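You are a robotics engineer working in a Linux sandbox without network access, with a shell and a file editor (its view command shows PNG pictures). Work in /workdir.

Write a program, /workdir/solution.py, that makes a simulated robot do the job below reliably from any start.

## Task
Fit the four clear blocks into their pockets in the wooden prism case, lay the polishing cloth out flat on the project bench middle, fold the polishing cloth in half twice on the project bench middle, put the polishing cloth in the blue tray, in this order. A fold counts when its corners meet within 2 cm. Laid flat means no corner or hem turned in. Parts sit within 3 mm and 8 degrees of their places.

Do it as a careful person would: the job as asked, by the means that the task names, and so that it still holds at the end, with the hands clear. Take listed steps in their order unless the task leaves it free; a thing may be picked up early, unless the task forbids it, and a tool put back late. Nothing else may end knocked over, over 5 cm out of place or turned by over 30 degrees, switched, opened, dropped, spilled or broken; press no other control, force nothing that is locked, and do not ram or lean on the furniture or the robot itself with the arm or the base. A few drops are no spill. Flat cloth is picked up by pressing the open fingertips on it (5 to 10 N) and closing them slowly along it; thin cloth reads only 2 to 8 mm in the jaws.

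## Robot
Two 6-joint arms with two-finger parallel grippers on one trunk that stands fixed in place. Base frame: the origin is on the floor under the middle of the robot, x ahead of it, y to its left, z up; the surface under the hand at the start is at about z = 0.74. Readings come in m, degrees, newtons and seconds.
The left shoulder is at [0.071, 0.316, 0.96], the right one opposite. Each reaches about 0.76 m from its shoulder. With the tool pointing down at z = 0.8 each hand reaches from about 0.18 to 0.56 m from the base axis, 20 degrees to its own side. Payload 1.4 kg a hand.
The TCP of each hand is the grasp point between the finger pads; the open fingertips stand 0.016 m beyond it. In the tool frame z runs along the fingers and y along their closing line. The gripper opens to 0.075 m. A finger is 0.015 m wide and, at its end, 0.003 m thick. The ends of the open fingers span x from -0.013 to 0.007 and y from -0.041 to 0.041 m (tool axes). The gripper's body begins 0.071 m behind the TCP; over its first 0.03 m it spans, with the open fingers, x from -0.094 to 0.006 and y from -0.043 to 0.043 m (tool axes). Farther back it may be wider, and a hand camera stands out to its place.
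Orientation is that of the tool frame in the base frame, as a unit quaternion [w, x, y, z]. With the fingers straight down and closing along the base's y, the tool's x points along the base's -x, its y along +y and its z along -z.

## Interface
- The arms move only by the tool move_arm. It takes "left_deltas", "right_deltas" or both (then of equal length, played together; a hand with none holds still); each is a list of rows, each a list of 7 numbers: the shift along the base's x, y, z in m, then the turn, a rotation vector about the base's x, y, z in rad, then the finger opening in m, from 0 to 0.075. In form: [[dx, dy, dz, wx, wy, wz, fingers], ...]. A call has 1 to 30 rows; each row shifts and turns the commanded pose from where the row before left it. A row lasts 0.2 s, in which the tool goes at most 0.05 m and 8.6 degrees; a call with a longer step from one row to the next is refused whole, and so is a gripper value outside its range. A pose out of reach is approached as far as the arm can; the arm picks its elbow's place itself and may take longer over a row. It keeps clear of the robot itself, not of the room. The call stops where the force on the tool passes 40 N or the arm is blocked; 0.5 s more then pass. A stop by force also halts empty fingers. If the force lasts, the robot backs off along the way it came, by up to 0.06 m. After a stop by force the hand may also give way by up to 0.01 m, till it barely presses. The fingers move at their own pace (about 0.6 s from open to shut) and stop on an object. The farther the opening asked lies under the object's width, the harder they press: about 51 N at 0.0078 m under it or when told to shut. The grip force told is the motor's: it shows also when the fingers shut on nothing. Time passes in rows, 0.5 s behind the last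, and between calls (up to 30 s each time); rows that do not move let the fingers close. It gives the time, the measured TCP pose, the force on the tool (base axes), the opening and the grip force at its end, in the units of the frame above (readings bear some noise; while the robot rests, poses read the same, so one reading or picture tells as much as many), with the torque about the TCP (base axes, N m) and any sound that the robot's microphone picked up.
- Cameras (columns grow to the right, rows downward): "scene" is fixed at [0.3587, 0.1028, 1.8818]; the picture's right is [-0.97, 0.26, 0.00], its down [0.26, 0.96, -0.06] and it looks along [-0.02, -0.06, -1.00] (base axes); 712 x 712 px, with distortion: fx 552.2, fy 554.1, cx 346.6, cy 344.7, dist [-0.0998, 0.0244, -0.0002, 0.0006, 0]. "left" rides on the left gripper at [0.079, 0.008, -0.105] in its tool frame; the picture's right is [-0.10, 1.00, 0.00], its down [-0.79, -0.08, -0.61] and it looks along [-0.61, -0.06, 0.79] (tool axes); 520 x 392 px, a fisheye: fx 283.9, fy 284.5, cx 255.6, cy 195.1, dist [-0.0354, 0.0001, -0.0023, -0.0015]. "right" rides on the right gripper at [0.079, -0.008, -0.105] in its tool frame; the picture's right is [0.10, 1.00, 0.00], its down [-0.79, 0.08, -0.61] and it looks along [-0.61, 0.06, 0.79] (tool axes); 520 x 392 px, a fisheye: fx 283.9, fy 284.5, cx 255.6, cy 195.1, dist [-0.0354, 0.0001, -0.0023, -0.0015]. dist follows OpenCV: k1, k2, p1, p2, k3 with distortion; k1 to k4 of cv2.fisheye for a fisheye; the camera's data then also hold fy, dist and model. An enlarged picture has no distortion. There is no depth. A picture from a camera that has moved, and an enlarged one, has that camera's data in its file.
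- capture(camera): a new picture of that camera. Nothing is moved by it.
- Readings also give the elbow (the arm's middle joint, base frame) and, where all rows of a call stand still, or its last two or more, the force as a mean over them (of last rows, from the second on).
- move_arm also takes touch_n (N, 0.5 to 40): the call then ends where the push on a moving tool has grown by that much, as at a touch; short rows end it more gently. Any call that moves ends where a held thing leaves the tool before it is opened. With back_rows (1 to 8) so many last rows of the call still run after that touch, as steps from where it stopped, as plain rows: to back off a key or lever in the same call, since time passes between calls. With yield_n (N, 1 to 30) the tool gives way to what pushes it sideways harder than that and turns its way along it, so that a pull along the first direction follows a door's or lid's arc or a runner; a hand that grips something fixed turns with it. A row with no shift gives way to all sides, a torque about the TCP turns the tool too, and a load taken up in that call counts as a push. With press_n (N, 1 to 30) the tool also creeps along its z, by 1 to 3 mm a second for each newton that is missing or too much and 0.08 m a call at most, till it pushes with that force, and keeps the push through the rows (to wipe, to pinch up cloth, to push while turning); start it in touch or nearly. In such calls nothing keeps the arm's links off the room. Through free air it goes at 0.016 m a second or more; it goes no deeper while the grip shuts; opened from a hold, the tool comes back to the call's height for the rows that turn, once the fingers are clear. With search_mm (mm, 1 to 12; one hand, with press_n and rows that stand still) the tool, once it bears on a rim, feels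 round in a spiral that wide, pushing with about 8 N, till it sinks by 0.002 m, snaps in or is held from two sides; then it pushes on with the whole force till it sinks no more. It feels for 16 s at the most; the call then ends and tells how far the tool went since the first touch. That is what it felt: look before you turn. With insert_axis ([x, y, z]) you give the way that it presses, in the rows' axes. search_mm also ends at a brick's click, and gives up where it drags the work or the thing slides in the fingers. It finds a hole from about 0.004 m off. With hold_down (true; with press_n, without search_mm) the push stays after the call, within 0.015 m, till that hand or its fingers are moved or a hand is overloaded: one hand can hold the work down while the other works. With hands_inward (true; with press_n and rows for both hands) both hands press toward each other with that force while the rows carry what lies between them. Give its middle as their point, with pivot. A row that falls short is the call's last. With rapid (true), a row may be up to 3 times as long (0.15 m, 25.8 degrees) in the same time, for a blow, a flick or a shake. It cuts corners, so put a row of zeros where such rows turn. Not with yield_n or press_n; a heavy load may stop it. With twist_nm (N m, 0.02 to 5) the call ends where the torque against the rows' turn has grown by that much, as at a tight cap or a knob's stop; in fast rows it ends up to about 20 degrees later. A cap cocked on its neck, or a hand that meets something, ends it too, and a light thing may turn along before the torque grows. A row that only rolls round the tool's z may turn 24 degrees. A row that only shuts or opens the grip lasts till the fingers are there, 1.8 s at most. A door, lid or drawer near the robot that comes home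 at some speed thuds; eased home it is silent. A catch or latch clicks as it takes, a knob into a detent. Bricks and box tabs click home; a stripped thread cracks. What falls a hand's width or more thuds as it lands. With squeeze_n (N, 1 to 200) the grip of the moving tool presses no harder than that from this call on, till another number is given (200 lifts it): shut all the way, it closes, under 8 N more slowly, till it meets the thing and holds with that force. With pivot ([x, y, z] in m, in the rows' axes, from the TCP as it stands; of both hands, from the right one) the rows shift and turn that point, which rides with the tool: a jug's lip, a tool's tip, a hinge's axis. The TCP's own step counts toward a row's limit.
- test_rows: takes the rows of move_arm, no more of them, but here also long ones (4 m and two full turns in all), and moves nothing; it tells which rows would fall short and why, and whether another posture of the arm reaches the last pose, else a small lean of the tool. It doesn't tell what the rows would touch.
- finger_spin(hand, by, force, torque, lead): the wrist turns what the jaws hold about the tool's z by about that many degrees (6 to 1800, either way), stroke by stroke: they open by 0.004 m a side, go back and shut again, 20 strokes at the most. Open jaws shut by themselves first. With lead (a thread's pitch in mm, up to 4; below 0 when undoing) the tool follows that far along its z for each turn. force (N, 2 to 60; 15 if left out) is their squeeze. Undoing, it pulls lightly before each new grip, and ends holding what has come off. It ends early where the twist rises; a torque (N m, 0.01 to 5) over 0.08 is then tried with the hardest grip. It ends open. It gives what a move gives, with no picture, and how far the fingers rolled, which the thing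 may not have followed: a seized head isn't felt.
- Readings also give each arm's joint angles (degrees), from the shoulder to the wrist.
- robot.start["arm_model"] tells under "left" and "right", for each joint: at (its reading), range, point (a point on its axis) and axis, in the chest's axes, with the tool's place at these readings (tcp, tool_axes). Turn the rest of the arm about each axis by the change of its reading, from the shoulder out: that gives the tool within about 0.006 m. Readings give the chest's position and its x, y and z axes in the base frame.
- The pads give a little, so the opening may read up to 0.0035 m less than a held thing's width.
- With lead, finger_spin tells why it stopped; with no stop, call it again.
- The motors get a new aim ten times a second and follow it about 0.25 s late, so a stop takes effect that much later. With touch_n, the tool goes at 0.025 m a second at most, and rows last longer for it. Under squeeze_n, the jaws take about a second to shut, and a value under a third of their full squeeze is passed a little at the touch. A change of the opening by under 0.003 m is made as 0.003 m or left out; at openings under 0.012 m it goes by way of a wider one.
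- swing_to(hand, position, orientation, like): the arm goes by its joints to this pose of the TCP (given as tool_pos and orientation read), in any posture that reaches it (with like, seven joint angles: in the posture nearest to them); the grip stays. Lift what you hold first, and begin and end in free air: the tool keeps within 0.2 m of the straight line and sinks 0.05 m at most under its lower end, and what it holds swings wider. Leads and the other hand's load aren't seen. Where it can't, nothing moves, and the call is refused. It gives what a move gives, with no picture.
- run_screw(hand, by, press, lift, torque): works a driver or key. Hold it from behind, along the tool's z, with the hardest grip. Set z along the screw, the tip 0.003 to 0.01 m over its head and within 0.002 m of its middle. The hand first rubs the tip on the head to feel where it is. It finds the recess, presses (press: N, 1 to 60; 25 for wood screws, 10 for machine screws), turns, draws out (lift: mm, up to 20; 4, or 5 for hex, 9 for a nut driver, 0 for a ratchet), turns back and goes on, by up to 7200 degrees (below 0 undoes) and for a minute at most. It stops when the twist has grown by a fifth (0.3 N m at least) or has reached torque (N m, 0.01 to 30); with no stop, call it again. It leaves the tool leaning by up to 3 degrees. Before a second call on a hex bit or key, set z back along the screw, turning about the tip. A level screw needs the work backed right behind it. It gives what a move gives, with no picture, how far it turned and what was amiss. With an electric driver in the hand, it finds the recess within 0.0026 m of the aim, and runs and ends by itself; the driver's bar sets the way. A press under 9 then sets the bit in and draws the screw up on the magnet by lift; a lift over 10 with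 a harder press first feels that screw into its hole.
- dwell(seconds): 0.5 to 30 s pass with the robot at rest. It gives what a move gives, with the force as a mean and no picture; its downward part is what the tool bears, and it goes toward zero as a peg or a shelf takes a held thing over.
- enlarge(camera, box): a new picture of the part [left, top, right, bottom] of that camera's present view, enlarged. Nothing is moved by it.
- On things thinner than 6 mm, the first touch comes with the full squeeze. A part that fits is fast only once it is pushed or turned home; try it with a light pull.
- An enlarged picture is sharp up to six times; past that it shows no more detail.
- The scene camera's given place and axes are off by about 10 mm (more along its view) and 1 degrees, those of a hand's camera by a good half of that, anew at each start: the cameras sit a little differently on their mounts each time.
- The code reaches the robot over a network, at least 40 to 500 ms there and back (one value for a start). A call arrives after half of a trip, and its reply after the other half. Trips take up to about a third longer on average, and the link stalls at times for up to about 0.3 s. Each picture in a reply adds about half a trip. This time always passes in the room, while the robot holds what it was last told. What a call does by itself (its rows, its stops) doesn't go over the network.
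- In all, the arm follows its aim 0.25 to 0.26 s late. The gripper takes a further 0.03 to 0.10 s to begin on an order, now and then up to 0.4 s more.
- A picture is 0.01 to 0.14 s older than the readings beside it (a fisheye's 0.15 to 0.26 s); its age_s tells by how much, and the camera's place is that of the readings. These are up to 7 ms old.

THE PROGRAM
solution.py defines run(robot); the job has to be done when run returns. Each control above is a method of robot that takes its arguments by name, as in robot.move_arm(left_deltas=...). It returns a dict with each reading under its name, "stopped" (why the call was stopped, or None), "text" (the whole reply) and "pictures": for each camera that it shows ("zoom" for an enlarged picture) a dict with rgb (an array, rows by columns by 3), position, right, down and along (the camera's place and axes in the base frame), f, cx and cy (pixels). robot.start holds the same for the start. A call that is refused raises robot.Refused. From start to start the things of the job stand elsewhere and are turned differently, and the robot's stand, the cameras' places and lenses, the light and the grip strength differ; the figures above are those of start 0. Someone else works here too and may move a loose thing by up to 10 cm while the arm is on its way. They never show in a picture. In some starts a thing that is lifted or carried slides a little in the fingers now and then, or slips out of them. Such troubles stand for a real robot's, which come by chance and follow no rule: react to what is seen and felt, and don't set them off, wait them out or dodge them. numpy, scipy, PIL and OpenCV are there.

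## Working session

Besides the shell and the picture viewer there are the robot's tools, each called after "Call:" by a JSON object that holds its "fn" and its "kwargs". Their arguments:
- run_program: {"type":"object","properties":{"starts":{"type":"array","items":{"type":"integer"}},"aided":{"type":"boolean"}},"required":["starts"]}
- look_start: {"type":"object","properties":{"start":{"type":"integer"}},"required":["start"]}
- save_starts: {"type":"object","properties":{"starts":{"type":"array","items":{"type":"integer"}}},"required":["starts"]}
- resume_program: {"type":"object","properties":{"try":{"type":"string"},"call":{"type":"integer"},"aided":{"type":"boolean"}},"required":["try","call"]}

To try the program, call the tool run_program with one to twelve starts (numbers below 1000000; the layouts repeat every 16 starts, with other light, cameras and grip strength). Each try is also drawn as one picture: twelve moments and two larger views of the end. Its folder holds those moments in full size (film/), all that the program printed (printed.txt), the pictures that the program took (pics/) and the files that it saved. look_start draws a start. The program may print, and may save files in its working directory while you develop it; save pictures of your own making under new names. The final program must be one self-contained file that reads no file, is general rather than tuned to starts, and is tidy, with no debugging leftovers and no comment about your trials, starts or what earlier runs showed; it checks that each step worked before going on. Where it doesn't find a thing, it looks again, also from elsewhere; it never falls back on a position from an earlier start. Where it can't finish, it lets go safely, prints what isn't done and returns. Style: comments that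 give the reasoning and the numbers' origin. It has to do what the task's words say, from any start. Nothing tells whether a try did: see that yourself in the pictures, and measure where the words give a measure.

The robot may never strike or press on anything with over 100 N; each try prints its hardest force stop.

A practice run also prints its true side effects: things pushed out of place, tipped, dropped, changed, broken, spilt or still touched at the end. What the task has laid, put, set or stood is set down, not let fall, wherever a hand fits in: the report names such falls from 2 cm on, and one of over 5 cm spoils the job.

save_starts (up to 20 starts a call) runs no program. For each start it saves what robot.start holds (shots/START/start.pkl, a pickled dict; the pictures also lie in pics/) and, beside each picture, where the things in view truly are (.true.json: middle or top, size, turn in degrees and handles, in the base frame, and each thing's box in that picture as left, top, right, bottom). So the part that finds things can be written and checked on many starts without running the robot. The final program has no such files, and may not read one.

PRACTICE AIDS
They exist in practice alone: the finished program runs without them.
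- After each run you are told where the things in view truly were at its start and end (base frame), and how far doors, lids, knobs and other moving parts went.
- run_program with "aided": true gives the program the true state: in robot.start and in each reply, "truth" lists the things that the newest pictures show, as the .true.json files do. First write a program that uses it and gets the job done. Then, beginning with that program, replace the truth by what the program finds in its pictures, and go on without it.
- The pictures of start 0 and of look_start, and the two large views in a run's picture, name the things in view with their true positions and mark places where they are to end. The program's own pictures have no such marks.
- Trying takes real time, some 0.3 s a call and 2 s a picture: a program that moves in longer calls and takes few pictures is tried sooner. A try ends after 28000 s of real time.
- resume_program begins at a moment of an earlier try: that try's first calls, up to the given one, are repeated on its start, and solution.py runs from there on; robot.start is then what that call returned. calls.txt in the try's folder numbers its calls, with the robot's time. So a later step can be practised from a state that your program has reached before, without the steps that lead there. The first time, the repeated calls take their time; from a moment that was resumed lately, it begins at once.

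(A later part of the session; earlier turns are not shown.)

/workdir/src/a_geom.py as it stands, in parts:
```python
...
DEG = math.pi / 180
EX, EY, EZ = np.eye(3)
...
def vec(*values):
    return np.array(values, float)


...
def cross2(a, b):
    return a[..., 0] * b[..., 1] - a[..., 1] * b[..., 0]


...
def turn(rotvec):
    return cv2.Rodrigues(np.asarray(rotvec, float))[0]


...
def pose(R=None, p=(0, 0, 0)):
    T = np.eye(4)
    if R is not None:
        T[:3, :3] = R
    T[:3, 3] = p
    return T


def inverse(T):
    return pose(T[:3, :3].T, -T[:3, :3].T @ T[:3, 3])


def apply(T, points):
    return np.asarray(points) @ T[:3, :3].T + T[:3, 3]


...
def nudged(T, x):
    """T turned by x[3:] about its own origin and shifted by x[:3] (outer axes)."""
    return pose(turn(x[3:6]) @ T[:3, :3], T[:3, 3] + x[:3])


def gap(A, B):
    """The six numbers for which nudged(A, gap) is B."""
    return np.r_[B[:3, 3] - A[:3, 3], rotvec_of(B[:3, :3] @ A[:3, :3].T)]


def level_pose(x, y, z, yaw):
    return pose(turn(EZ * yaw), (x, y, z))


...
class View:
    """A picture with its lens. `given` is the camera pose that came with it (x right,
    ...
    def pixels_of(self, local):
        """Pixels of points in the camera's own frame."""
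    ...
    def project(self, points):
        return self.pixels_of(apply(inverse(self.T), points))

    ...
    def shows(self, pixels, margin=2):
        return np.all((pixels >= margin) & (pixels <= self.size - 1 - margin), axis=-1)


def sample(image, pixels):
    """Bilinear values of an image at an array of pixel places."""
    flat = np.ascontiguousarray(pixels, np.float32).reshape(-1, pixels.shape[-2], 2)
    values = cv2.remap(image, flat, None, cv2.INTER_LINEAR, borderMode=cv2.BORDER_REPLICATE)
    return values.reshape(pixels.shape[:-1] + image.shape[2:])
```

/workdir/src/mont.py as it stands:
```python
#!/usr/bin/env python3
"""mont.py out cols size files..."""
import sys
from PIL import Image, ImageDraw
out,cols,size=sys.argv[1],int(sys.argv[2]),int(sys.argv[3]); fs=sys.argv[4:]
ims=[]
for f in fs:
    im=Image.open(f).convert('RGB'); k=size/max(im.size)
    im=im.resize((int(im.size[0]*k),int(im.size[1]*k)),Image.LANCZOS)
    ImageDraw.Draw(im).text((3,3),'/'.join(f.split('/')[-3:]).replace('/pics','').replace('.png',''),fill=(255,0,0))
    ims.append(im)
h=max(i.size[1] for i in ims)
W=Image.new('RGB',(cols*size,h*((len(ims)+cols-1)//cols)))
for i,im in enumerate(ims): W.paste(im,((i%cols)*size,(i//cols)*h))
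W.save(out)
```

Call:
{"fn": "run_program", "kwargs": {"starts": [1,3,14], "aided": true}}

```text
start 1: the program ran to its end; ended at 102 s after 91 calls; force stops 0; side effects: none; picture: runs/003_start1/film.png
truly, at the start (base frame, m): wooden prism case middle [0.455, 0.56, 0.75], turned -88.0 degrees; triangular prism middle [0.246, 0.497, 0.765], turned -73.0 degrees; half-round block middle [0.185, 0.591, 0.759], turned 32.0 degrees; oblong block middle [0.307, 0.492, 0.765], turned -101.0 degrees; round block middle [0.308, 0.582, 0.765], turned -93.0 degrees; polishing cloth middle [0.346, 0.164, 0.765], its own corners [[0.335, 0.28, 0.741], [0.378, 0.201, 0.741], [0.335, 0.019, 0.741], [0.312, 0.217, 0.777]], 17% lying open; project bench middle top [0.39, 0.208, 0.74], turned -90.0 degrees; cloth tray top [0.323, -0.115, 0.744], turned -101.0 degrees; blue tray middle [0.323, -0.115, 0.752], turned -101.0 degrees; prism board middle [0.271, 0.538, 0.746], turned -93.0 degrees
truly, at the end (base frame, m): wooden prism case middle [0.455, 0.56, 0.75], turned -88.0 degrees; triangular prism middle [0.246, 0.497, 0.765], turned -73.0 degrees; half-round block middle [0.185, 0.591, 0.759], turned 32.0 degrees; oblong block middle [0.307, 0.492, 0.765], turned -101.0 degrees; round block middle [0.308, 0.582, 0.765], turned -93.0 degrees; polishing cloth middle [0.346, 0.164, 0.765], its own corners [[0.335, 0.28, 0.741], [0.378, 0.201, 0.741], [0.335, 0.019, 0.741], [0.312, 0.217, 0.777]], 17% lying open; project bench middle top [0.39, 0.208, 0.74], turned -90.0 degrees; cloth tray top [0.323, -0.115, 0.744], turned -101.0 degrees; prism board middle [0.271, 0.538, 0.746], turned -93.0 degrees; blue tray middle [0.323, -0.115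, 0.752], turned -101.0 degrees; blue t-shirt middle [0.689, 0.686, 0.775], its own corners (two of the hem, then the upper outer ends) [[0.608, 0.69, 0.742], [0.684, 0.708, 0.741], [0.705, 0.587, 0.741], [0.628, 0.759, 0.743]], the middle of its top edge [0.781, 0.633, 0.742], 17% lying open; rag tub middle [0.668, -0.253, 0.775], turned -96.0 degrees
026] dq [-0.34  0.98 -0.35 -0.32 -0.4  -0.53] [1.7, -0.1, -0.2]
62 None err [-0.718   2.182   2.4224  0.4737  0.0401  0.2525] dq [-0.13 -0.28 -0.15  0.11  0.34  0.17] [-1.9, -1.6, -0.7]
64 None err [-1.518   2.582   2.7224  0.5486 -0.1029  0.2637] dq [-0.25 -0.58  0.34 -0.22  0.31  0.06] [-1.1, -1.7, 0.4]
65 None err [-1.818   2.682   2.4224  0.5838 -0.0037  0.1448] dq [-0.25 -0.52  0.28 -0.17  0.42 -0.05] [-1.8, -1.1, -0.4]
66 None err [-2.318   3.682   1.8224  0.6507 -0.158   0.013 ] dq [-0.39 -0.54  0.45 -0.45  0.4  -0.33] [-1.5, -0.7, -0.6]
68 None err [-0.418   4.182   2.0224  0.6588 -0.1467  0.1559] dq [-0.27 -0.05 -0.51 -0.    0.38 -0.07] [0.3, 0.8, -0.3]
69 None err [-1.218   1.882  -1.0776  0.0974  0.3832  0.0846] dq [-0.15  0.42 -0.6   0.38  0.35 -0.02] [0.6, 1.3, 0.1]
71 None err [-1.418   0.482  -4.0776 -0.2718  0.7472  0.1687] dq [-0.05  0.84 -0.63  0.49  0.32  0.16] [1.7, 1.8, 0.9]
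72 None err [-0.618   0.082  -5.3776 -0.3808  0.7812  0.1674] dq [ 0.03  1.11 -0.81  0.5   0.25  0.24] [1.2, 1.8, 0.1]
74 None err [-1.118  -1.318  -5.2776 -0.3808  0.7812  0.1674] dq [ 0.11  0.69 -0.05  0.15  0.24  0.32] [1.2, 0.4, -0.6]
75 None err [-0.918  -2.118  -4.2776 -0.3045  0.6282  0.0696] dq [ 0.18  0.33  0.39 -0.08  0.2   0.28] [0.0, -0.3, 0.7]
77 None err [-0.318  -1.018  -1.7776  0.0633  0.2742  0.0945] dq [ 0.14 -0.09  0.53 -0.32  0.2   0.26] [-1.1, -0.9, -0.4]
78 None err [ 0.082   0.682  -1.6776  0.1723  0.2402  0.0958] dq [ 0.05  0.25 -0.15 -0.07  0.27  0.18] [-0.2, 0.0, 0.2]
80 None err [-0.718   0.582  -3.6776 -0.1206  0.4512  0.082 ] dq [-0.03  0.62 -0.32  0.1   0.23  0.08] [1.7, 1.8, 0.1]
81 None err [-2.418   0.382  -6.4776 -0.4543  0.9141  0.0473] dq [-0.13  1.07 -0.48  0.38  0.34 -0.03] [1.5, 2.0, -0.2]
83 None err [-2.218  -0.118  -8.2776 -0.4631  0.9035 -0.0958] dq [-0.07  1.14 -0.18  0.02  0.34 -0.12] [1.1, 1.4, 0.5]
84 None err [ -2.118   -0.418  -10.1776  -0.5721   0.9375  -0.0971] dq [-0.05  1.31 -0.03 -0.19  0.28 -0.11] [0.7, -0.5, 0.3]
86 None err [ -2.418   -0.318  -10.0776  -0.4971   0.7945  -0.0859] dq [-0.1   1.05  0.42 -0.54  0.24 -0.16] [-0.3, 0.4, -0.3]
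87 None err [-2.218  -0.118  -7.5776 -0.3882  0.7605 -0.0846] dq [-0.09  0.89  0.11 -0.18  0.29 -0.13] [-0.2, 0.1, -0.1]
89 None err [-2.218   0.182  -5.7776 -0.3031  0.6182 -0.0394] dq [-0.13  0.66  0.11 -0.11  0.25 -0.13] [0.5, 0.9, -0.8]
90 None err [-1.818   0.682  -4.3776 -0.1942  0.5842 -0.0381] dq [-0.12  0.67 -0.24  0.13  0.3  -0.11] [0.3, 1.4, -0.3]
156.0088746547699

start 3: the program ran to its end; ended at 88 s after 91 calls; force stops 0; side effects: none; picture: runs/003_start3/film.png
truly, at the start (base frame, m): wooden prism case middle [0.478, 0.462, 0.75], turned -102.0 degrees; triangular prism middle [0.244, 0.5, 0.765], turned -72.0 degrees; half-round block middle [0.33, 0.569, 0.765], turned -129.0 degrees; oblong block middle [0.162, 0.577, 0.754], turned -91.0 degrees; round block middle [0.332, 0.5, 0.765], turned -171.0 degrees; polishing cloth middle [0.346, 0.163, 0.764], its own corners [[0.335, 0.28, 0.741], [0.377, 0.201, 0.741], [0.335, 0.018, 0.741], [0.311, 0.216, 0.776]], 17% lying open; project bench middle top [0.39, 0.208, 0.74], turned -90.0 degrees; cloth tray top [0.33, -0.138, 0.744], turned -86.0 degrees; blue tray middle [0.33, -0.138, 0.752], turned -86.0 degrees; prism board middle [0.268, 0.542, 0.746], turned -92.0 degrees
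truly, at the end (base frame, m): wooden prism case middle [0.478, 0.462, 0.75], turned -102.0 degrees; triangular prism middle [0.244, 0.5, 0.765], turned -72.0 degrees; half-round block middle [0.33, 0.569, 0.765], turned -129.0 degrees; oblong block middle [0.162, 0.577, 0.754], turned -91.0 degrees; round block middle [0.332, 0.5, 0.765], turned -171.0 degrees; polishing cloth middle [0.346, 0.163, 0.764], its own corners [[0.335, 0.28, 0.741], [0.377, 0.201, 0.741], [0.335, 0.018, 0.741], [0.311, 0.216, 0.776]], 17% lying open; project bench middle top [0.39, 0.208, 0.74], turned -90.0 degrees; cloth tray top [0.33, -0.138, 0.744], turned -86.0 degrees; prism board middle [0.268, 0.542, 0.746], turned -92.0 degrees; blue tray middle [0.33, -0.138, 0.752], turned -86.0 degrees; blue t-shirt middle [0.689, 0.686, 0.775], its own corners (two of the hem, then the upper outer ends) [[0.608, 0.69, 0.742], [0.684, 0.708, 0.741], [0.705, 0.587, 0.741], [0.628, 0.759, 0.743]], the middle of its top edge [0.781, 0.633, 0.742], 17% lying open
 -0.5056  0.3447] dq [-0.07 -0.8   0.77 -0.31 -0.38  0.28] [-2.3, -1.9, -0.4]
62 None err [ 0.0812  1.7957 -4.389  -0.7174  0.848  -0.0081] dq [-0.43  1.29 -1.19  0.8  -0.49 -0.41] [0.3, 0.4, 0.1]
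64 None err [-1.4188 -0.0043 -4.389  -0.6017  0.8041 -0.0679] dq [-0.21  0.85 -0.46  0.48 -0.38 -0.25] [1.0, 0.9, -0.1]
65 None err [-3.2188 -0.5043 -4.489  -0.6017  0.8041 -0.0679] dq [-0.21  0.48  0.17  0.21 -0.38 -0.26] [-0.7, 0.2, 0.6]
66 None err [-3.7188 -0.5043 -3.389  -0.6055  0.5508 -0.1069] dq [-0.26  0.08  0.59 -0.07 -0.46 -0.34] [-1.4, -0.2, -0.3]
68 None err [-1.6188 -0.5043 -3.289  -0.6055  0.5508 -0.1069] dq [-0.18  0.49 -0.1   0.24 -0.45 -0.26] [-0.6, 0.3, -0.4]
69 None err [-1.5188 -0.6043 -4.489  -0.5533  0.6513 -0.0912] dq [-0.13  0.68 -0.13  0.17 -0.37 -0.2 ] [1.5, 0.2, -1.0]
71 None err [-1.4188 -0.5043 -4.389  -0.6095  0.7805  0.0848] dq [-0.14  0.83 -0.41  0.5  -0.37 -0.02] [2.0, 0.4, 0.2]
72 None err [-0.8188 -1.0043 -4.289  -0.6095  0.7805  0.0848] dq [-0.04  0.91 -0.57  0.6  -0.36  0.08] [1.6, -0.1, -0.1]
74 None err [-0.8188 -1.9043 -4.289  -0.6022  0.7651  0.1854] dq [ 0.09  0.87 -0.5   0.63 -0.34  0.32] [1.8, 0.9, -0.8]
75 None err [-1.3188 -3.4043 -4.789  -0.6095  0.7805  0.0848] dq [ 0.26  0.75 -0.19  0.47 -0.33  0.4 ] [1.0, -0.2, -0.9]
77 None err [-2.2188 -4.0043 -4.889  -0.6095  0.7805  0.0848] dq [ 0.31  0.55  0.16  0.34 -0.32  0.44] [0.8, -0.2, 0.1]
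78 None err [-2.0188 -2.5043 -4.789  -0.6017  0.8041 -0.0679] dq [ 0.11  0.66 -0.04  0.34 -0.34  0.07] [0.8, -0.9, -0.7]
80 None err [-1.5188 -1.4043 -4.989  -0.654   0.7036 -0.0836] dq [-0.06  0.76 -0.13  0.21 -0.44 -0.1 ] [1.0, 0.8, 0.0]
81 None err [-0.9188 -0.4043 -5.089  -0.654   0.7036 -0.0836] dq [-0.17  0.93 -0.39  0.26 -0.45 -0.22] [0.6, 0.1, 0.3]
83 None err [-1.1188 -0.7043 -6.689  -0.654   0.7036 -0.0836] dq [-0.14  1.02 -0.14 -0.08 -0.45 -0.19] [1.0, 0.8, -0.7]
84 None err [-2.3188 -1.7043 -7.389  -0.6501  0.9569 -0.0446] dq [-0.01  1.    0.04  0.06 -0.36 -0.03] [-0.9, -1.1, -1.0]
86 None err [-2.7188 -1.9043 -7.689  -0.6501  0.9569 -0.0446] dq [-0.    0.93  0.22 -0.06 -0.36 -0.02] [0.2, -0.3, 0.2]
87 None err [-2.6188 -1.9043 -5.789  -0.6501  0.9569 -0.0446] dq [ 0.    0.78 -0.01  0.32 -0.36 -0.01] [-0.2, 0.7, -0.3]
89 None err [-2.7188 -1.5043 -3.789  -0.6652  0.9485  0.0076] dq [-0.06  0.6  -0.22  0.7  -0.38 -0.02] [0.9, 0.0, -0.1]
90 None err [-1.0188 -1.4043 -2.089  -0.4527  0.599  -0.0988] dq [ 0.03  0.46 -0.35  0.58 -0.27 -0.04] [1.5, 0.0, 0.2]
147.2165162563324

start 14: the program ran to its end; ended at 111 s after 91 calls; force stops 0; side effects: none; picture: runs/003_start14/film.png
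truly, at the start (base frame, m): wooden prism case middle [0.447, 0.531, 0.75], turned -87.0 degrees; triangular prism middle [0.238, 0.483, 0.765], turned 103.0 degrees; half-round block middle [0.208, 0.563, 0.765], turned 152.0 degrees; oblong block middle [0.318, 0.485, 0.765], turned 51.0 degrees; round block middle [0.313, 0.565, 0.765], turned 71.0 degrees; polishing cloth middle [0.346, 0.163, 0.764], its own corners [[0.335, 0.28, 0.741], [0.377, 0.201, 0.741], [0.335, 0.018, 0.741], [0.311, 0.216, 0.776]], 17% lying open; project bench middle top [0.39, 0.208, 0.74], turned -90.0 degrees; cloth tray top [0.317, -0.178, 0.744], turned -90.0 degrees; prism board middle [0.266, 0.517, 0.746], turned -95.0 degrees; blue tray middle [0.317, -0.178, 0.752], turned -90.0 degrees
truly, at the end (base frame, m): wooden prism case middle [0.447, 0.531, 0.75], turned -87.0 degrees; triangular prism middle [0.238, 0.483, 0.765], turned 103.0 degrees; half-round block middle [0.208, 0.563, 0.765], turned 152.0 degrees; oblong block middle [0.318, 0.485, 0.765], turned 51.0 degrees; round block middle [0.313, 0.565, 0.765], turned 71.0 degrees; polishing cloth middle [0.346, 0.163, 0.764], its own corners [[0.335, 0.28, 0.741], [0.377, 0.201, 0.741], [0.335, 0.018, 0.741], [0.311, 0.216, 0.776]], 17% lying open; project bench middle top [0.39, 0.208, 0.74], turned -90.0 degrees; cloth tray top [0.317, -0.178, 0.744], turned -90.0 degrees; prism board middle [0.266, 0.517, 0.746], turned -95.0 degrees; blue tray middle [0.317, -0.178, 0.752], turned -90.0 degrees; blue t-shirt middle [0.689, 0.686, 0.775], its own corners (two of the hem, then the upper outer ends) [[0.608, 0.69, 0.742], [0.684, 0.708, 0.741], [0.705, 0.587, 0.741], [0.628, 0.759, 0.743]], the middle of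 its top edge [0.781, 0.633, 0.742], 17% lying open
1  0.9209  0.4814] dq [-0.24  0.71  0.52  0.1  -0.58  0.36] [1.8, -0.1, 0.3]
62 None err [-0.885   0.4207 -4.9203  0.2045  0.5772 -0.4   ] dq [ 0.05  0.57  0.14 -0.37  0.46 -0.43] [0.3, 0.1, -0.5]
64 None err [-2.085  -0.1793 -4.7203  0.0306  0.5117 -0.1608] dq [-0.05  0.3   0.54 -0.44  0.31 -0.26] [0.3, -0.1, 0.2]
65 None err [-3.585  -0.7793 -4.6203  0.0306  0.5117 -0.1608] dq [-0.12 -0.03  1.   -0.58  0.3  -0.34] [-0.7, -1.1, -0.6]
66 None err [-3.385   0.6207 -2.5203  0.3971  0.2207 -0.0284] dq [-0.21 -0.36  1.06 -0.76  0.4  -0.31] [-1.4, -0.5, -0.2]
68 None err [-1.485   0.8207 -2.3203  0.3523  0.1157 -0.0353] dq [-0.09 -0.08  0.62 -0.67  0.32 -0.19] [-0.5, 0.6, 0.0]
69 None err [-0.285   1.7207 -2.3203  0.3365  0.1173  0.1143] dq [-0.07  0.21  0.19 -0.52  0.33 -0.02] [0.7, 0.2, 0.5]
71 None err [-0.385   0.8207 -4.1203  0.1114  0.4615  0.1024] dq [ 0.04  0.52  0.07 -0.31  0.4   0.07] [1.5, 0.0, 0.2]
72 None err [ 0.915   0.7207 -3.9203  0.1114  0.4615  0.1024] dq [ 0.17  0.69 -0.24 -0.19  0.43  0.2 ] [1.6, 0.9, -0.4]
74 None err [ 0.215  -0.6793 -4.0203  0.0958  0.4629  0.252 ] dq [ 0.27  0.38  0.26 -0.39  0.46  0.45] [0.4, 0.6, -0.7]
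75 None err [-0.885  -1.4793 -4.1203  0.0872  0.4562  0.357 ] dq [ 0.26  0.08  0.74 -0.57  0.46  0.54] [0.3, -0.4, -1.1]
77 None err [-1.185  -1.8793 -3.7203  0.1921  0.4114  0.3656] dq [ 0.29 -0.14  0.98 -0.7   0.52  0.58] [-0.6, -0.6, -0.5]
78 None err [-0.985  -0.0793 -3.5203  0.1921  0.4114  0.3656] dq [ 0.11  0.13  0.53 -0.5   0.49  0.4 ] [0.1, 0.4, -0.6]
80 None err [-0.385   0.4207 -3.5203  0.1715  0.3118  0.1041] dq [ 0.06  0.3   0.29 -0.48  0.36  0.1 ] [-0.3, 0.0, -1.0]
81 None err [-0.385   2.1207 -3.7203  0.1114  0.4615  0.1024] dq [-0.11  0.67 -0.25 -0.14  0.38 -0.07] [1.5, 1.1, -0.6]
83 None err [-0.285   2.1207 -5.0203  0.1801  0.3186 -0.0008] dq [-0.12  0.68  0.08 -0.62  0.32 -0.18] [0.0, 1.0, -0.4]
84 None err [-0.885   1.5207 -5.9203  0.1199  0.4683 -0.0025] dq [-0.09  0.68  0.25 -0.65  0.37 -0.16] [0.5, 0.3, 0.2]
86 None err [-1.385   0.7207 -7.5203  0.0064  0.5063  0.0938] dq [-0.07  0.67  0.66 -0.94  0.33 -0.03] [0.4, 0.7, -1.0]
87 None err [-1.285   0.7207 -5.0203  0.015   0.513  -0.0111] dq [-0.06  0.53  0.26 -0.4   0.33 -0.13] [1.0, 0.6, -0.3]
89 None err [-1.185   0.8207 -3.2203  0.015   0.513  -0.0111] dq [-0.06  0.43 -0.03 -0.02  0.33 -0.13] [0.6, 1.0, 0.7]
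90 None err [-1.085   0.8207 -2.0203  0.0752  0.3634 -0.0095] dq [-0.08  0.25  0.   -0.01  0.27 -0.14] [0.9, 0.1, -0.4]
163.84710121154785
```

```bash
cd /workdir; ls runs; tail -n 1 runs/*/printed.txt | cut -c1-200
```

```text
002_start0
003_start1
003_start14
003_start3
==> runs/002_start0/printed.txt <==
chest axes: [[1.0, 0.0, 0.0], [0.0, 1.0, 0.0], [0.0, 0.0, 1.0]]

==> runs/003_start1/printed.txt <==
156.0088746547699

==> runs/003_start14/printed.txt <==
163.84710121154785

==> runs/003_start3/printed.txt <==
147.2165162563324
```

```bash
cd /workdir; p=runs/003_start1/pics; ls $p | head -12 | tr '\n' ' '; src/mont.py v/a.png 3 520 $p/003_zoom.png $p/005_left.png $p/015_left.png $p/029_left.png $p/041_left.png $p/063_left.png
```

```text
000_left.json 000_left.png 000_right.json 000_right.png 000_scene.json 000_scene.png 003_zoom.json 003_zoom.png 006_left.json 006_left.png 008_left.json 008_left.png Traceback (most recent call last):
  File "/workdir/src/mont.py", line 8, in <module>
    im=Image.open(f).convert('RGB'); k=size/max(im.size)
       ~~~~~~~~~~^^^
    fp = builtins.open(filename, "rb")
FileNotFoundError: [Errno 2] No such file or directory: 'runs/003_start1/pics/005_left.png'
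```

View /workdir/v/a.png

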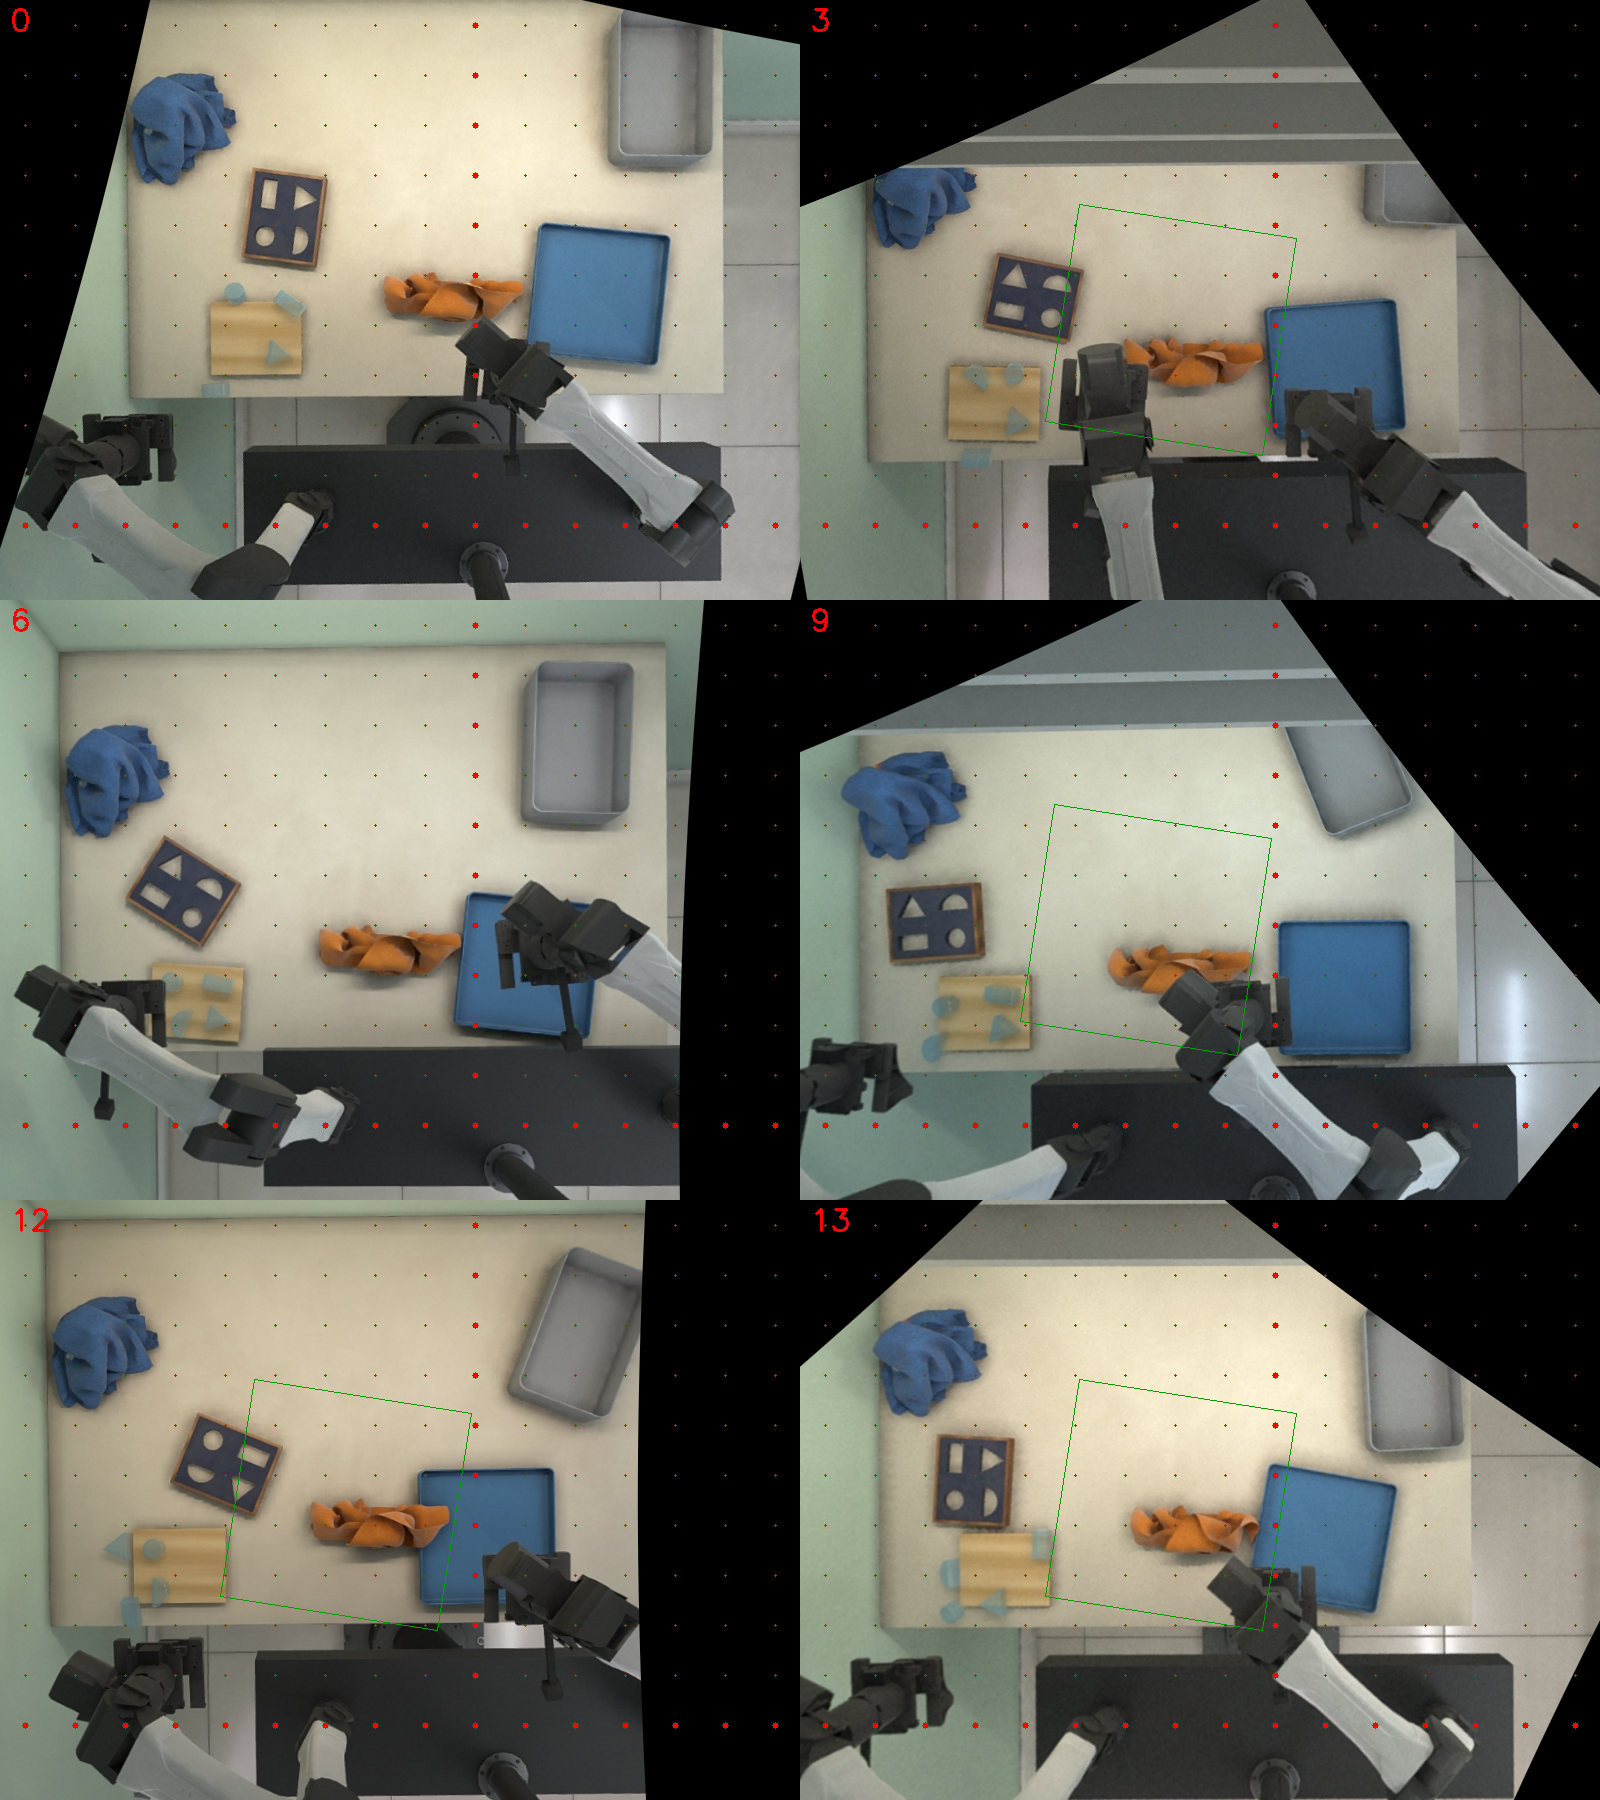

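```bash
cd /workdir; p=runs/003_start1/pics; rm v/a.png; src/mont.py v/a.png 3 520 $p/003_zoom.png $p/006_left.png $p/016_left.png $p/030_left.png $p/042_left.png $p/064_left.png; ls $p/*.png | tail -12 | xargs -n1 basename | tr '\n' ' '
```

```text
070_left.png 073_left.png 075_left.png 080_left.png 083_left.png 087_left.png 090_left.png 094_left.png 097_left.png 101_left.png 104_left.png 108_left.png Traceback (most recent call last):
  File "/workdir/src/mont.py", line 8, in <module>
    im=Image.open(f).convert('RGB'); k=size/max(im.size)
       ~~~~~~~~~~^^^
    fp = builtins.open(filename, "rb")
FileNotFoundError: [Errno 2] No such file or directory: 'runs/003_start1/pics/016_left.png'
```

```bash
cd /workdir; cat > src/load.py <<'EOF'
import pickle, glob, os, numpy as np
from PIL import Image
def load(run):
    """-> list of (n,name,kw,reply) with pictures holding 'file' (rgb on demand via pic())"""
    L=[]
    with open(os.path.join(run,'log.pkl'),'rb') as f:
        while True:
            try: L.append(pickle.load(f))
            except Exception: break
    files={}
    for f in sorted(glob.glob(run+'/pics/*.png'),key=lambda f:int(os.path.basename(f).split('_')[0])):
        files.setdefault(os.path.basename(f).split('_')[1][:-4],[]).append(f)
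    need={}
    for n,name,kw,r in L:
        for c in r.get('pictures',{}): need[c]=need.get(c,0)+1
    for c in files:
        extra=len(files[c])-need.get(c,0)
        if extra>0: files[c]=files[c][extra:]
    for n,name,kw,r in L:
        for c,p in r.get('pictures',{}).items():
            p['file']=files[c].pop(0) if files.get(c) else None
    return L
def pic(p):
    p=dict(p); p['rgb']=np.array(Image.open(p['file']).convert('RGB')); return p
def shots(L):
    """(n, camera asked for, picture, last readings, truth)"""
    out=[]; last=None; truth={}
    for n,name,kw,r in L:
        if 'left_tool_pos' in r: last=r
        truth=dict(truth); truth.update({t['name']:t for t in r.get('truth',[])})
        if name in('capture','enlarge'):
            out.append((n,kw['camera'],list(r['pictures'].values())[0],last,truth))
    return out
EOF
p=runs/003_start1/pics; fs=($p/*left.png); src/mont.py v/a.png 3 520 $p/003_zoom.png ${fs[1]} ${fs[7]} ${fs[14]} ${fs[21]} ${fs[29]}
```

```text
(no output)
```

View /workdir/v/a.png

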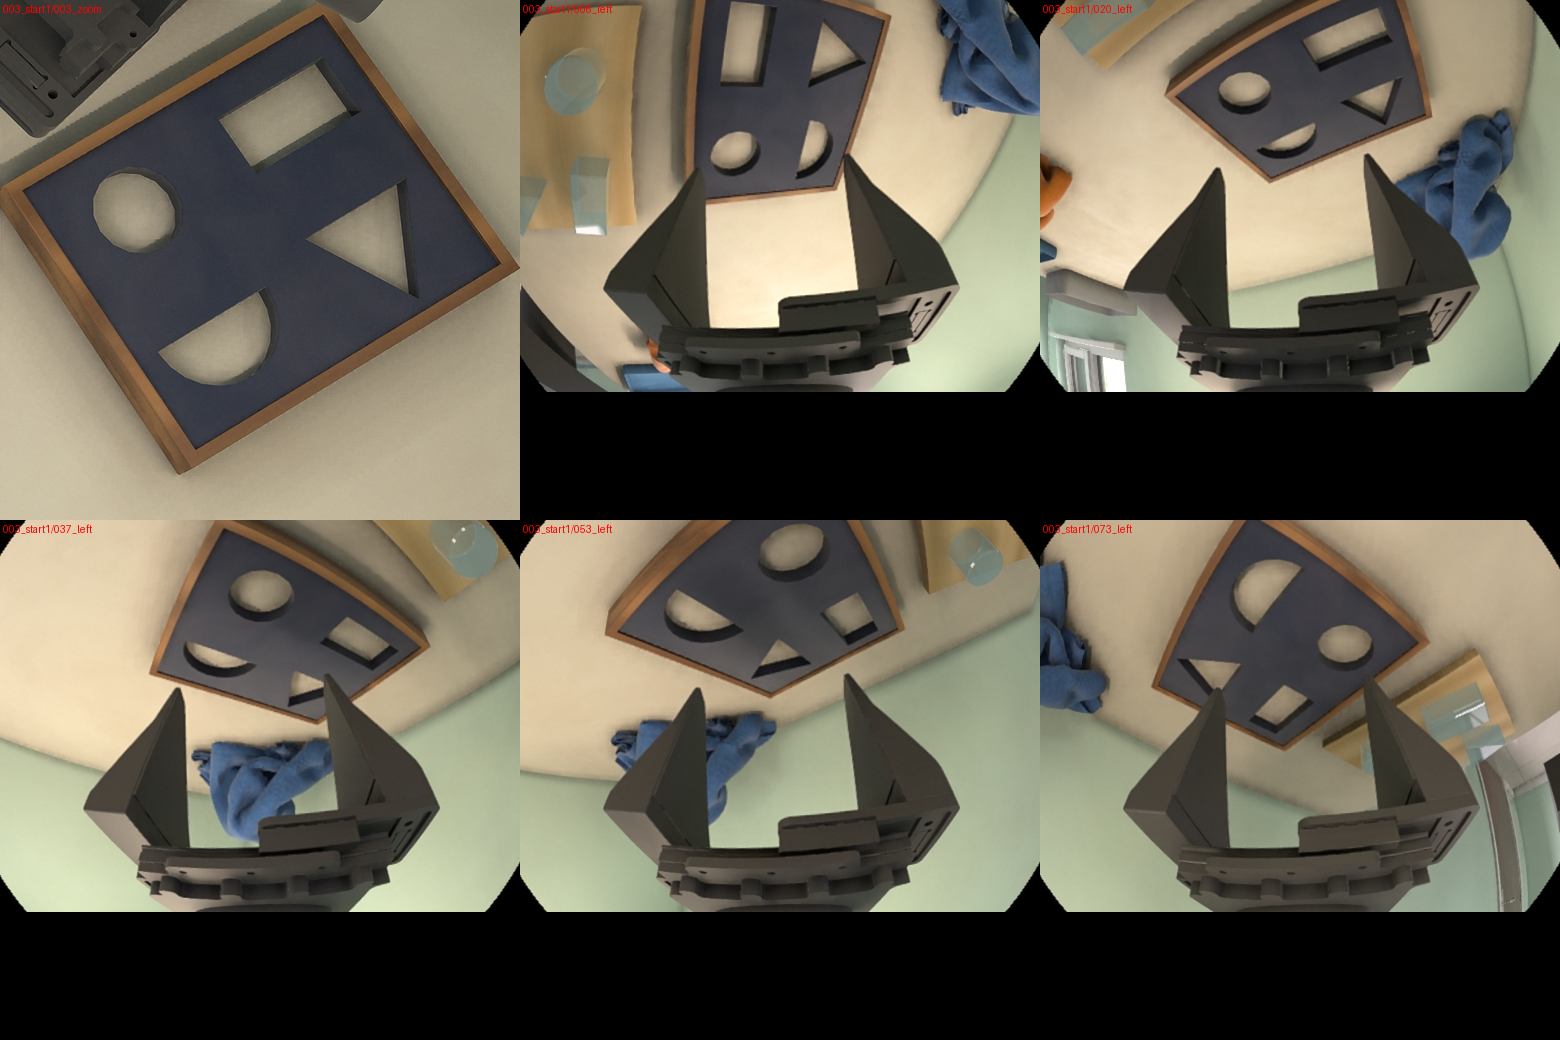

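```bash
cd /workdir; cat > src/m1.py <<'EOF'
import sys; sys.path.insert(0,'src')
exec(open('src/a_geom.py').read()); from load import *
L=load('runs/003_start1'); n,c,p,r,tr=shots(L)[0]
v=View(pic(p)); C=level_pose(0.455,0.56,0.74,-88*DEG)
g=np.stack(list(np.meshgrid(np.arange(-.125,.125,.00025),np.arange(.11,-.11,-.00025)))+[np.full((880,1000),0.0205)],-1)
im=sample(v.rgb,v.project(apply(C,g)))
Image.fromarray(im).save('v/a.png')
EOF
python3 src/m1.py
```

```text
(no output)
```

View /workdir/v/a.png

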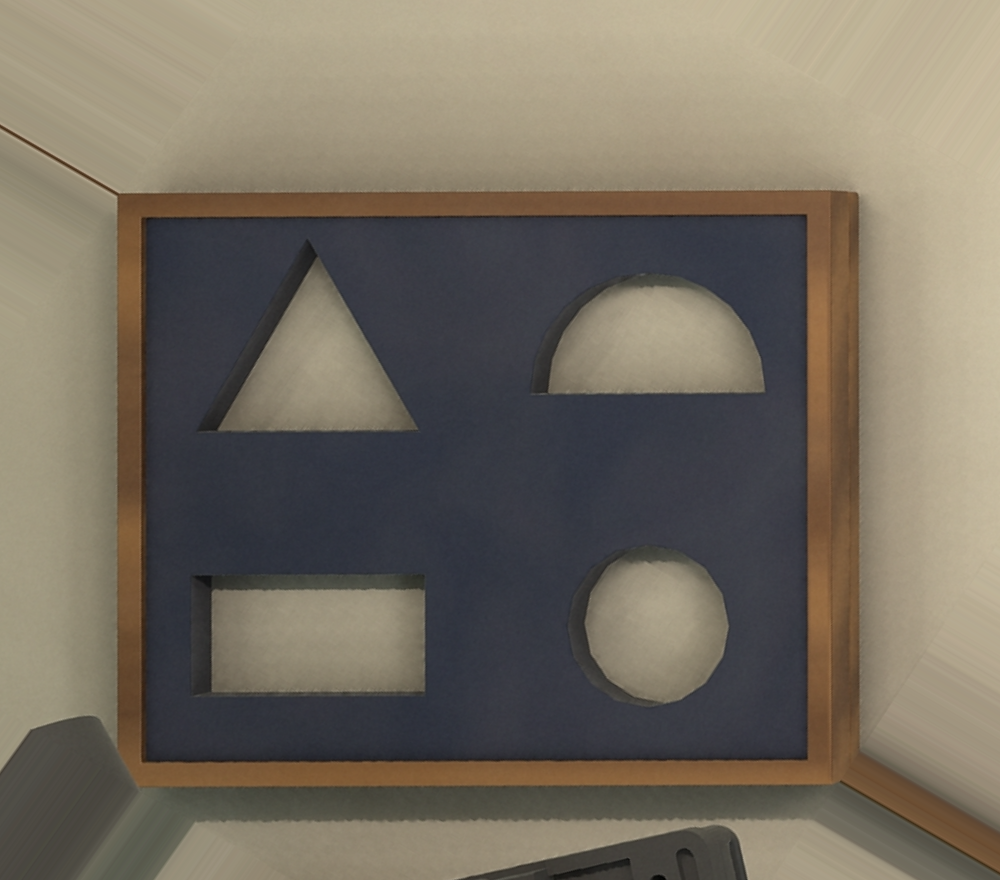

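```bash
cd /workdir; cat > src/m2.py <<'EOF'
import sys; sys.path.insert(0,'src')
exec(open('src/a_geom.py').read()); from load import *
np.set_printoptions(precision=4,suppress=True,linewidth=170)
names=['zfoam','zfloor','tx','ty','ts','hx','hy','hr','ox','oy','ol','ow','rx','ry','rr','ix','iy','hc']
G0=np.array([20,8,-41.3,29.8,54.5,42.3,23.4,28.9,-41,-36.5,57.5,29.5,42.7,-34,19.7,82,67,0])*1e-3
ZT=0.021
def polys(G):
    g=dict(zip(names,G))
    a=np.radians([90,210,330]); tri=np.c_[np.cos(a),np.sin(a)]*g['ts']/math.sqrt(3)+[g['tx'],g['ty']]
    a=np.linspace(0,math.pi,25); half=np.c_[np.cos(a),np.sin(a)*(1+g['hc']/g['hr'])]*g['hr']+[g['hx'],g['hy']]
    sq=np.array([[1,1],[-1,1],[-1,-1],[1,-1.]])
    ob=sq*[g['ol']/2,g['ow']/2]+[g['ox'],g['oy']]
    a=np.linspace(0,2*math.pi,33)[:-1]; rnd=np.c_[np.cos(a),np.sin(a)]*g['rr']+[g['rx'],g['ry']]
    return [tri,half,ob,rnd,sq*[g['ix'],g['iy']],sq*[.088,.073]]
IDX=[]
for k,P in enumerate(polys(G0)):
    for i in range(len(P)):
        l=np.linalg.norm(P[(i+1)%len(P)]-P[i]); n=max(1,int(l/0.003))
        for j in range(n):
            u=(j+.5)/n
            if n==1 or 0.002<u*l<l-0.002: IDX.append((k,i,u))
IDX=np.array(IDX); K=IDX[:,0].astype(int); I=IDX[:,1].astype(int); U=IDX[:,2:]
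def pts(G):
    Ps=polys(G); A=np.zeros((len(K),2));B=A.copy()
    for k,P in enumerate(Ps):
        m=K==k; A[m]=P[I[m]];B[m]=P[(I[m]+1)%len(P)]
    t=(B-A)/np.linalg.norm(B-A,axis=1,keepdims=True)
    return A+(B-A)*U,t
def inside(P,X,m=0.001):
    e=np.roll(P,-1,0)-P; e/=np.linalg.norm(e,axis=1,keepdims=True)
    return (cross2(e[None],X[:,None]-P[None])>m).all(1)
def model(G,cam):
    X,t=pts(G); m=np.c_[-t[:,1],t[:,0]]; m[K>=4]*=-1
    facing=((cam[:2]-X)*m).sum(1)>0
    lev=np.where(K<4,np.where(facing,1,0),np.where(K==4,np.where(facing,2,0),2))
    ok=~((K==5)&facing)
    z=vec(G[0],G[1],ZT)[lev]; Ps=polys(G)
    for k in range(4):
        s=K==k; zo=np.where(lev[s]==0,G[1],G[0])
        Y=X[s]+(cam[:2]-X[s])*((zo-z[s])/(cam[2]-z[s]))[:,None]
        ok[s]&=inside(Ps[k],Y+m[s]*0.0015,0.001)
    return X,t,m,lev,ok
def measure(v,C,G,reach):
    X,t,m,lev,ok=model(G,apply(inverse(C),v.T[:3,3]))
    P=apply(C,np.c_[X,vec(G[0],G[1],ZT)[lev]]); u=v.project(P)
    tt=v.project(P+np.c_[t,0*lev]@C[:3,:3].T*1e-3)-u; mm=v.project(P+np.c_[m,0*lev]@C[:3,:3].T*1e-3)-u
    n=np.c_[-tt[:,1],tt[:,0]]; n/=np.linalg.norm(n,axis=1,keepdims=True); n*=np.sign((n*mm).sum(1))[:,None]
    s=np.arange(-reach-3,reach+3.01,0.5)
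    prof=sample(v.F,u[:,None]+n[:,None]*s[None,:,None])
    D=ndimage.gaussian_filter1d(prof,2,axis=1,order=1)*2
    M=np.linalg.norm(D,axis=2)
    ch=(prof[...,0]-prof[...,2])/(prof.sum(2)+30); Cg=ndimage.gaussian_filter1d(ch,2,axis=1,order=1)*2
    Cg[K==5]*=-1
    sc=Cg*np.exp(-0.5*(s/reach)**2); sc[:,:6]=0; sc[:,-6:]=0
    j=sc.argmax(1); r=np.arange(len(j)); st=Cg[r,j]
    W=M*(np.abs(np.arange(len(s))[None]-j[:,None])<=3); j2=W.argmax(1).clip(1,len(s)-2)
    a,b,c=M[r,j2-1],M[r,j2],M[r,j2+1]; ok&=(b>=a)&(b>=c)&(st>0.015)&v.shows(u,5)&(b>3)
    off=s[j2]+0.5*0.5*(a-c)/np.minimum(a-2*b+c,-1e-6)
    idx=np.nonzero(ok)[0]
    return idx,lev[idx],n[idx],(u+n*off[:,None])[idx]
def resid(v,T,C,G,ob,bias=0,X=None):
    idx,lev,n,u=ob
    if X is None: X=pts(G)[0]
    P=apply(inverse(T)@C,np.c_[X[idx],vec(G[0],G[1],ZT)[lev]])
    return ((v.pixels_of(P)-u)*n).sum(1)+bias
def coarse(v,C,G):
    res=0.002; g=np.stack(list(np.meshgrid(np.arange(-.16,.16,res),np.arange(-.15,.15,res))),-1)
    u=v.project(apply(C,np.dstack([g,np.full(g.shape[:2],0.02)]))); im=sample(v.F[...,0].copy(),u); im=np.log(im+20)
    im[~v.shows(u)]=np.log(80)
    best=None
    for sc in (0.9,0.95,1,1.05,1.1):
      for yaw in np.radians([-6,-3,0,3,6]):
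        t=np.ones((90,104),np.float32)
        for k,val in [(5,.6),(4,0),(0,.7),(1,.7),(2,.7),(3,.7)]:
            cv2.fillPoly(t,[np.round((polys(G)[k]@turn(EZ*yaw)[:2,:2].T*sc/res+[52,45])*16).astype(np.int32)],val,shift=4)
        R=cv2.matchTemplate(im.astype(np.float32),t,cv2.TM_CCOEFF_NORMED); _,mx,_,loc=cv2.minMaxLoc(R)
        if best is None or mx>best[0]: best=(mx,sc,yaw,g[loc[1]+45,loc[0]+52])
    mx,sc,yaw,c=best
    cam=apply(inverse(C),v.T[:3,3]); p=vec(*c,0.02); p=cam+(p-cam)/sc; C2=C@pose(turn(EZ*yaw),p-EZ*0.02)
    return C@inverse(C2)@v.T,mx
def fit(v,C,G,reaches):
    X=pts(G)[0]
    for reach in reaches:
        ob=measure(v,C,G,reach); T0=v.T
        r=least_squares(lambda x:resid(v,nudged(T0,x),C,G,ob,x[6],X),np.zeros(7),loss='cauchy',f_scale=max(0.3,reach/6),x_scale=[1e-3]*3+[5e-3]*3+[1])
        v.T=nudged(T0,r.x); v.bias=r.x[6]
    v.ob=ob; return np.median(np.abs(r.fun)),len(r.fun)
if __name__=='__main__':
    V=[]
    for run in ['runs/003_start1','runs/003_start3','runs/003_start14']:
        for n,c,p,r,tr in shots(load(run)):
            if c!='left': continue
            t=tr['wooden prism case']; C=level_pose(*t['centre'][:2],0.74,t['yaw']*DEG)
            v=View(pic(p)); v.F=v.rgb.astype(np.float32); v.C=C; v.r=r; v.run=run; v.n=n
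            v.T,mx=coarse(v,C,G0); e=fit(v,C,G0,[10,6,3,2]); v.e=e
            if n<12: print(run,n,round(mx,2),e,gap(v.given,v.T)*vec(1e3,1e3,1e3,57.3,57.3,57.3),v.bias)
            V.append(v)
    G=G0.copy(); good=[v for v in V if v.e[0]<0.5 and v.e[1]>120]; print(len(good),len(V))
    for it in range(5):
        H=0;b=0
        for v in good:
            f=lambda x:resid(v,nudged(v.T,x[:6]),v.C,G+x[7:],v.ob,v.bias+x[6])
            r0=f(np.zeros(7+len(G))); J=np.array([(f(np.eye(7+len(G))[i]*1e-6)-r0)/1e-6 for i in range(7+len(G))]).T
            w=1/np.sqrt(1+(r0/0.3)**2); J*=w[:,None]; r0=r0*w
            Q,_=np.linalg.qr(J[:,:7]); Jg=J[:,7:]-Q@(Q.T@J[:,7:]); rg=r0-Q@(Q.T@r0)
            H=H+Jg.T@Jg; b=b+Jg.T@rg
        G=G-np.linalg.solve(H+np.eye(len(G))*1e3,b)
        es=[fit(v,v.C,G,[2]) for v in good]
        print(np.mean(es,0),np.mean([v.bias for v in good]))
    print(dict(zip(names,(G*1e3).round(2).tolist())))
    for v in V: v.e=fit(v,v.C,G,[4,2])
    pickle.dump([(v.run,v.n,v.r,v.given,v.T,v.C,v.e) for v in V],open('v/cal.pkl','wb')); np.save('v/G.npy',G)
EOF
time python3 src/m2.py
```

```text
runs/003_start1 5 0.53 (np.float64(0.25884588854727625), 313) [ 6.1818 -4.2785  2.4897 -0.2604 -0.0911 -2.3612] -0.28197209013107233
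runs/003_start1 7 0.61 (np.float64(0.2771008423475081), 372) [ 6.9389 -0.5893  0.9182 -0.888  -0.8862 -2.2837] -0.2573509078750251
runs/003_start1 9 0.52 (np.float64(0.17220389160002575), 330) [ 5.9005 -0.8971  0.1009 -0.6653 -1.0346 -2.2259] -0.35780623007591694
runs/003_start1 11 0.69 (np.float64(0.2887902975830897), 422) [ 4.846   3.1744  0.1399 -1.1919 -0.9283 -2.0754] -0.2143280666749559
runs/003_start3 5 0.6 (np.float64(0.25053435574266114), 362) [ 7.3972 -6.0776 -5.718   0.2345  0.7426 -3.4522] -0.26350391204006113
runs/003_start3 7 0.54 (np.float64(0.22348243864862258), 287) [ 7.7813 -7.7198 -6.5351  1.2346  1.4268 -3.0859] -0.20106283792552973
runs/003_start3 9 0.5 (np.float64(0.18549931015001545), 343) [ 9.3301 -7.763  -5.3577  0.8446  0.6049 -3.5281] -0.26424438755572677
runs/003_start3 11 0.68 (np.float64(0.3021414552197349), 419) [ 7.3285 -5.4901 -5.9591  0.2239  0.7458 -3.4756] -0.25701168089818
runs/003_start14 5 0.59 (np.float64(0.227909898479499), 399) [-7.1651 -0.095  -4.1937 -0.8323  0.3237  1.1616] -0.4031780356159677
runs/003_start14 7 0.52 (np.float64(0.22879086480589128), 374) [-6.1826  5.3769 -5.7597 -1.2191  0.2243  1.1562] -0.25812672238455814
runs/003_start14 9 0.52 (np.float64(0.17213480661555924), 350) [-5.9494  0.1748 -6.6602 -1.1982 -0.017   0.996 ] -0.47629977329414314
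runs/003_start14 11 0.7 (np.float64(0.2902755253591042), 432) [-9.3137  1.9494 -3.6246 -1.0506 -0.1044  1.3589] -0.28244509968144055
115 117
[  0.1778 415.2   ] -0.15986264414730292
[  0.1708 413.3478] -0.07698468471362299
[  0.1715 412.4   ] -0.034102276556460705
[  0.172  411.2087] -0.00011734631289008854
[  0.174 411.8  ] 0.03341524171716592
{'zfoam': 20.29, 'zfloor': 7.84, 'tx': -42.12, 'ty': 30.05, 'ts': 57.32, 'hx': 42.07, 'hy': 22.49, 'hr': 29.59, 'ox': -41.97, 'oy': -36.19, 'ol': 59.44, 'ow': 30.77, 'rx': 42.13, 'ry': -34.16, 'rr': 20.14, 'ix': 82.43, 'iy': 67.27, 'hc': 1.06}
real	1m7.024s
user	1m5.954s
sys	0m1.116s
```

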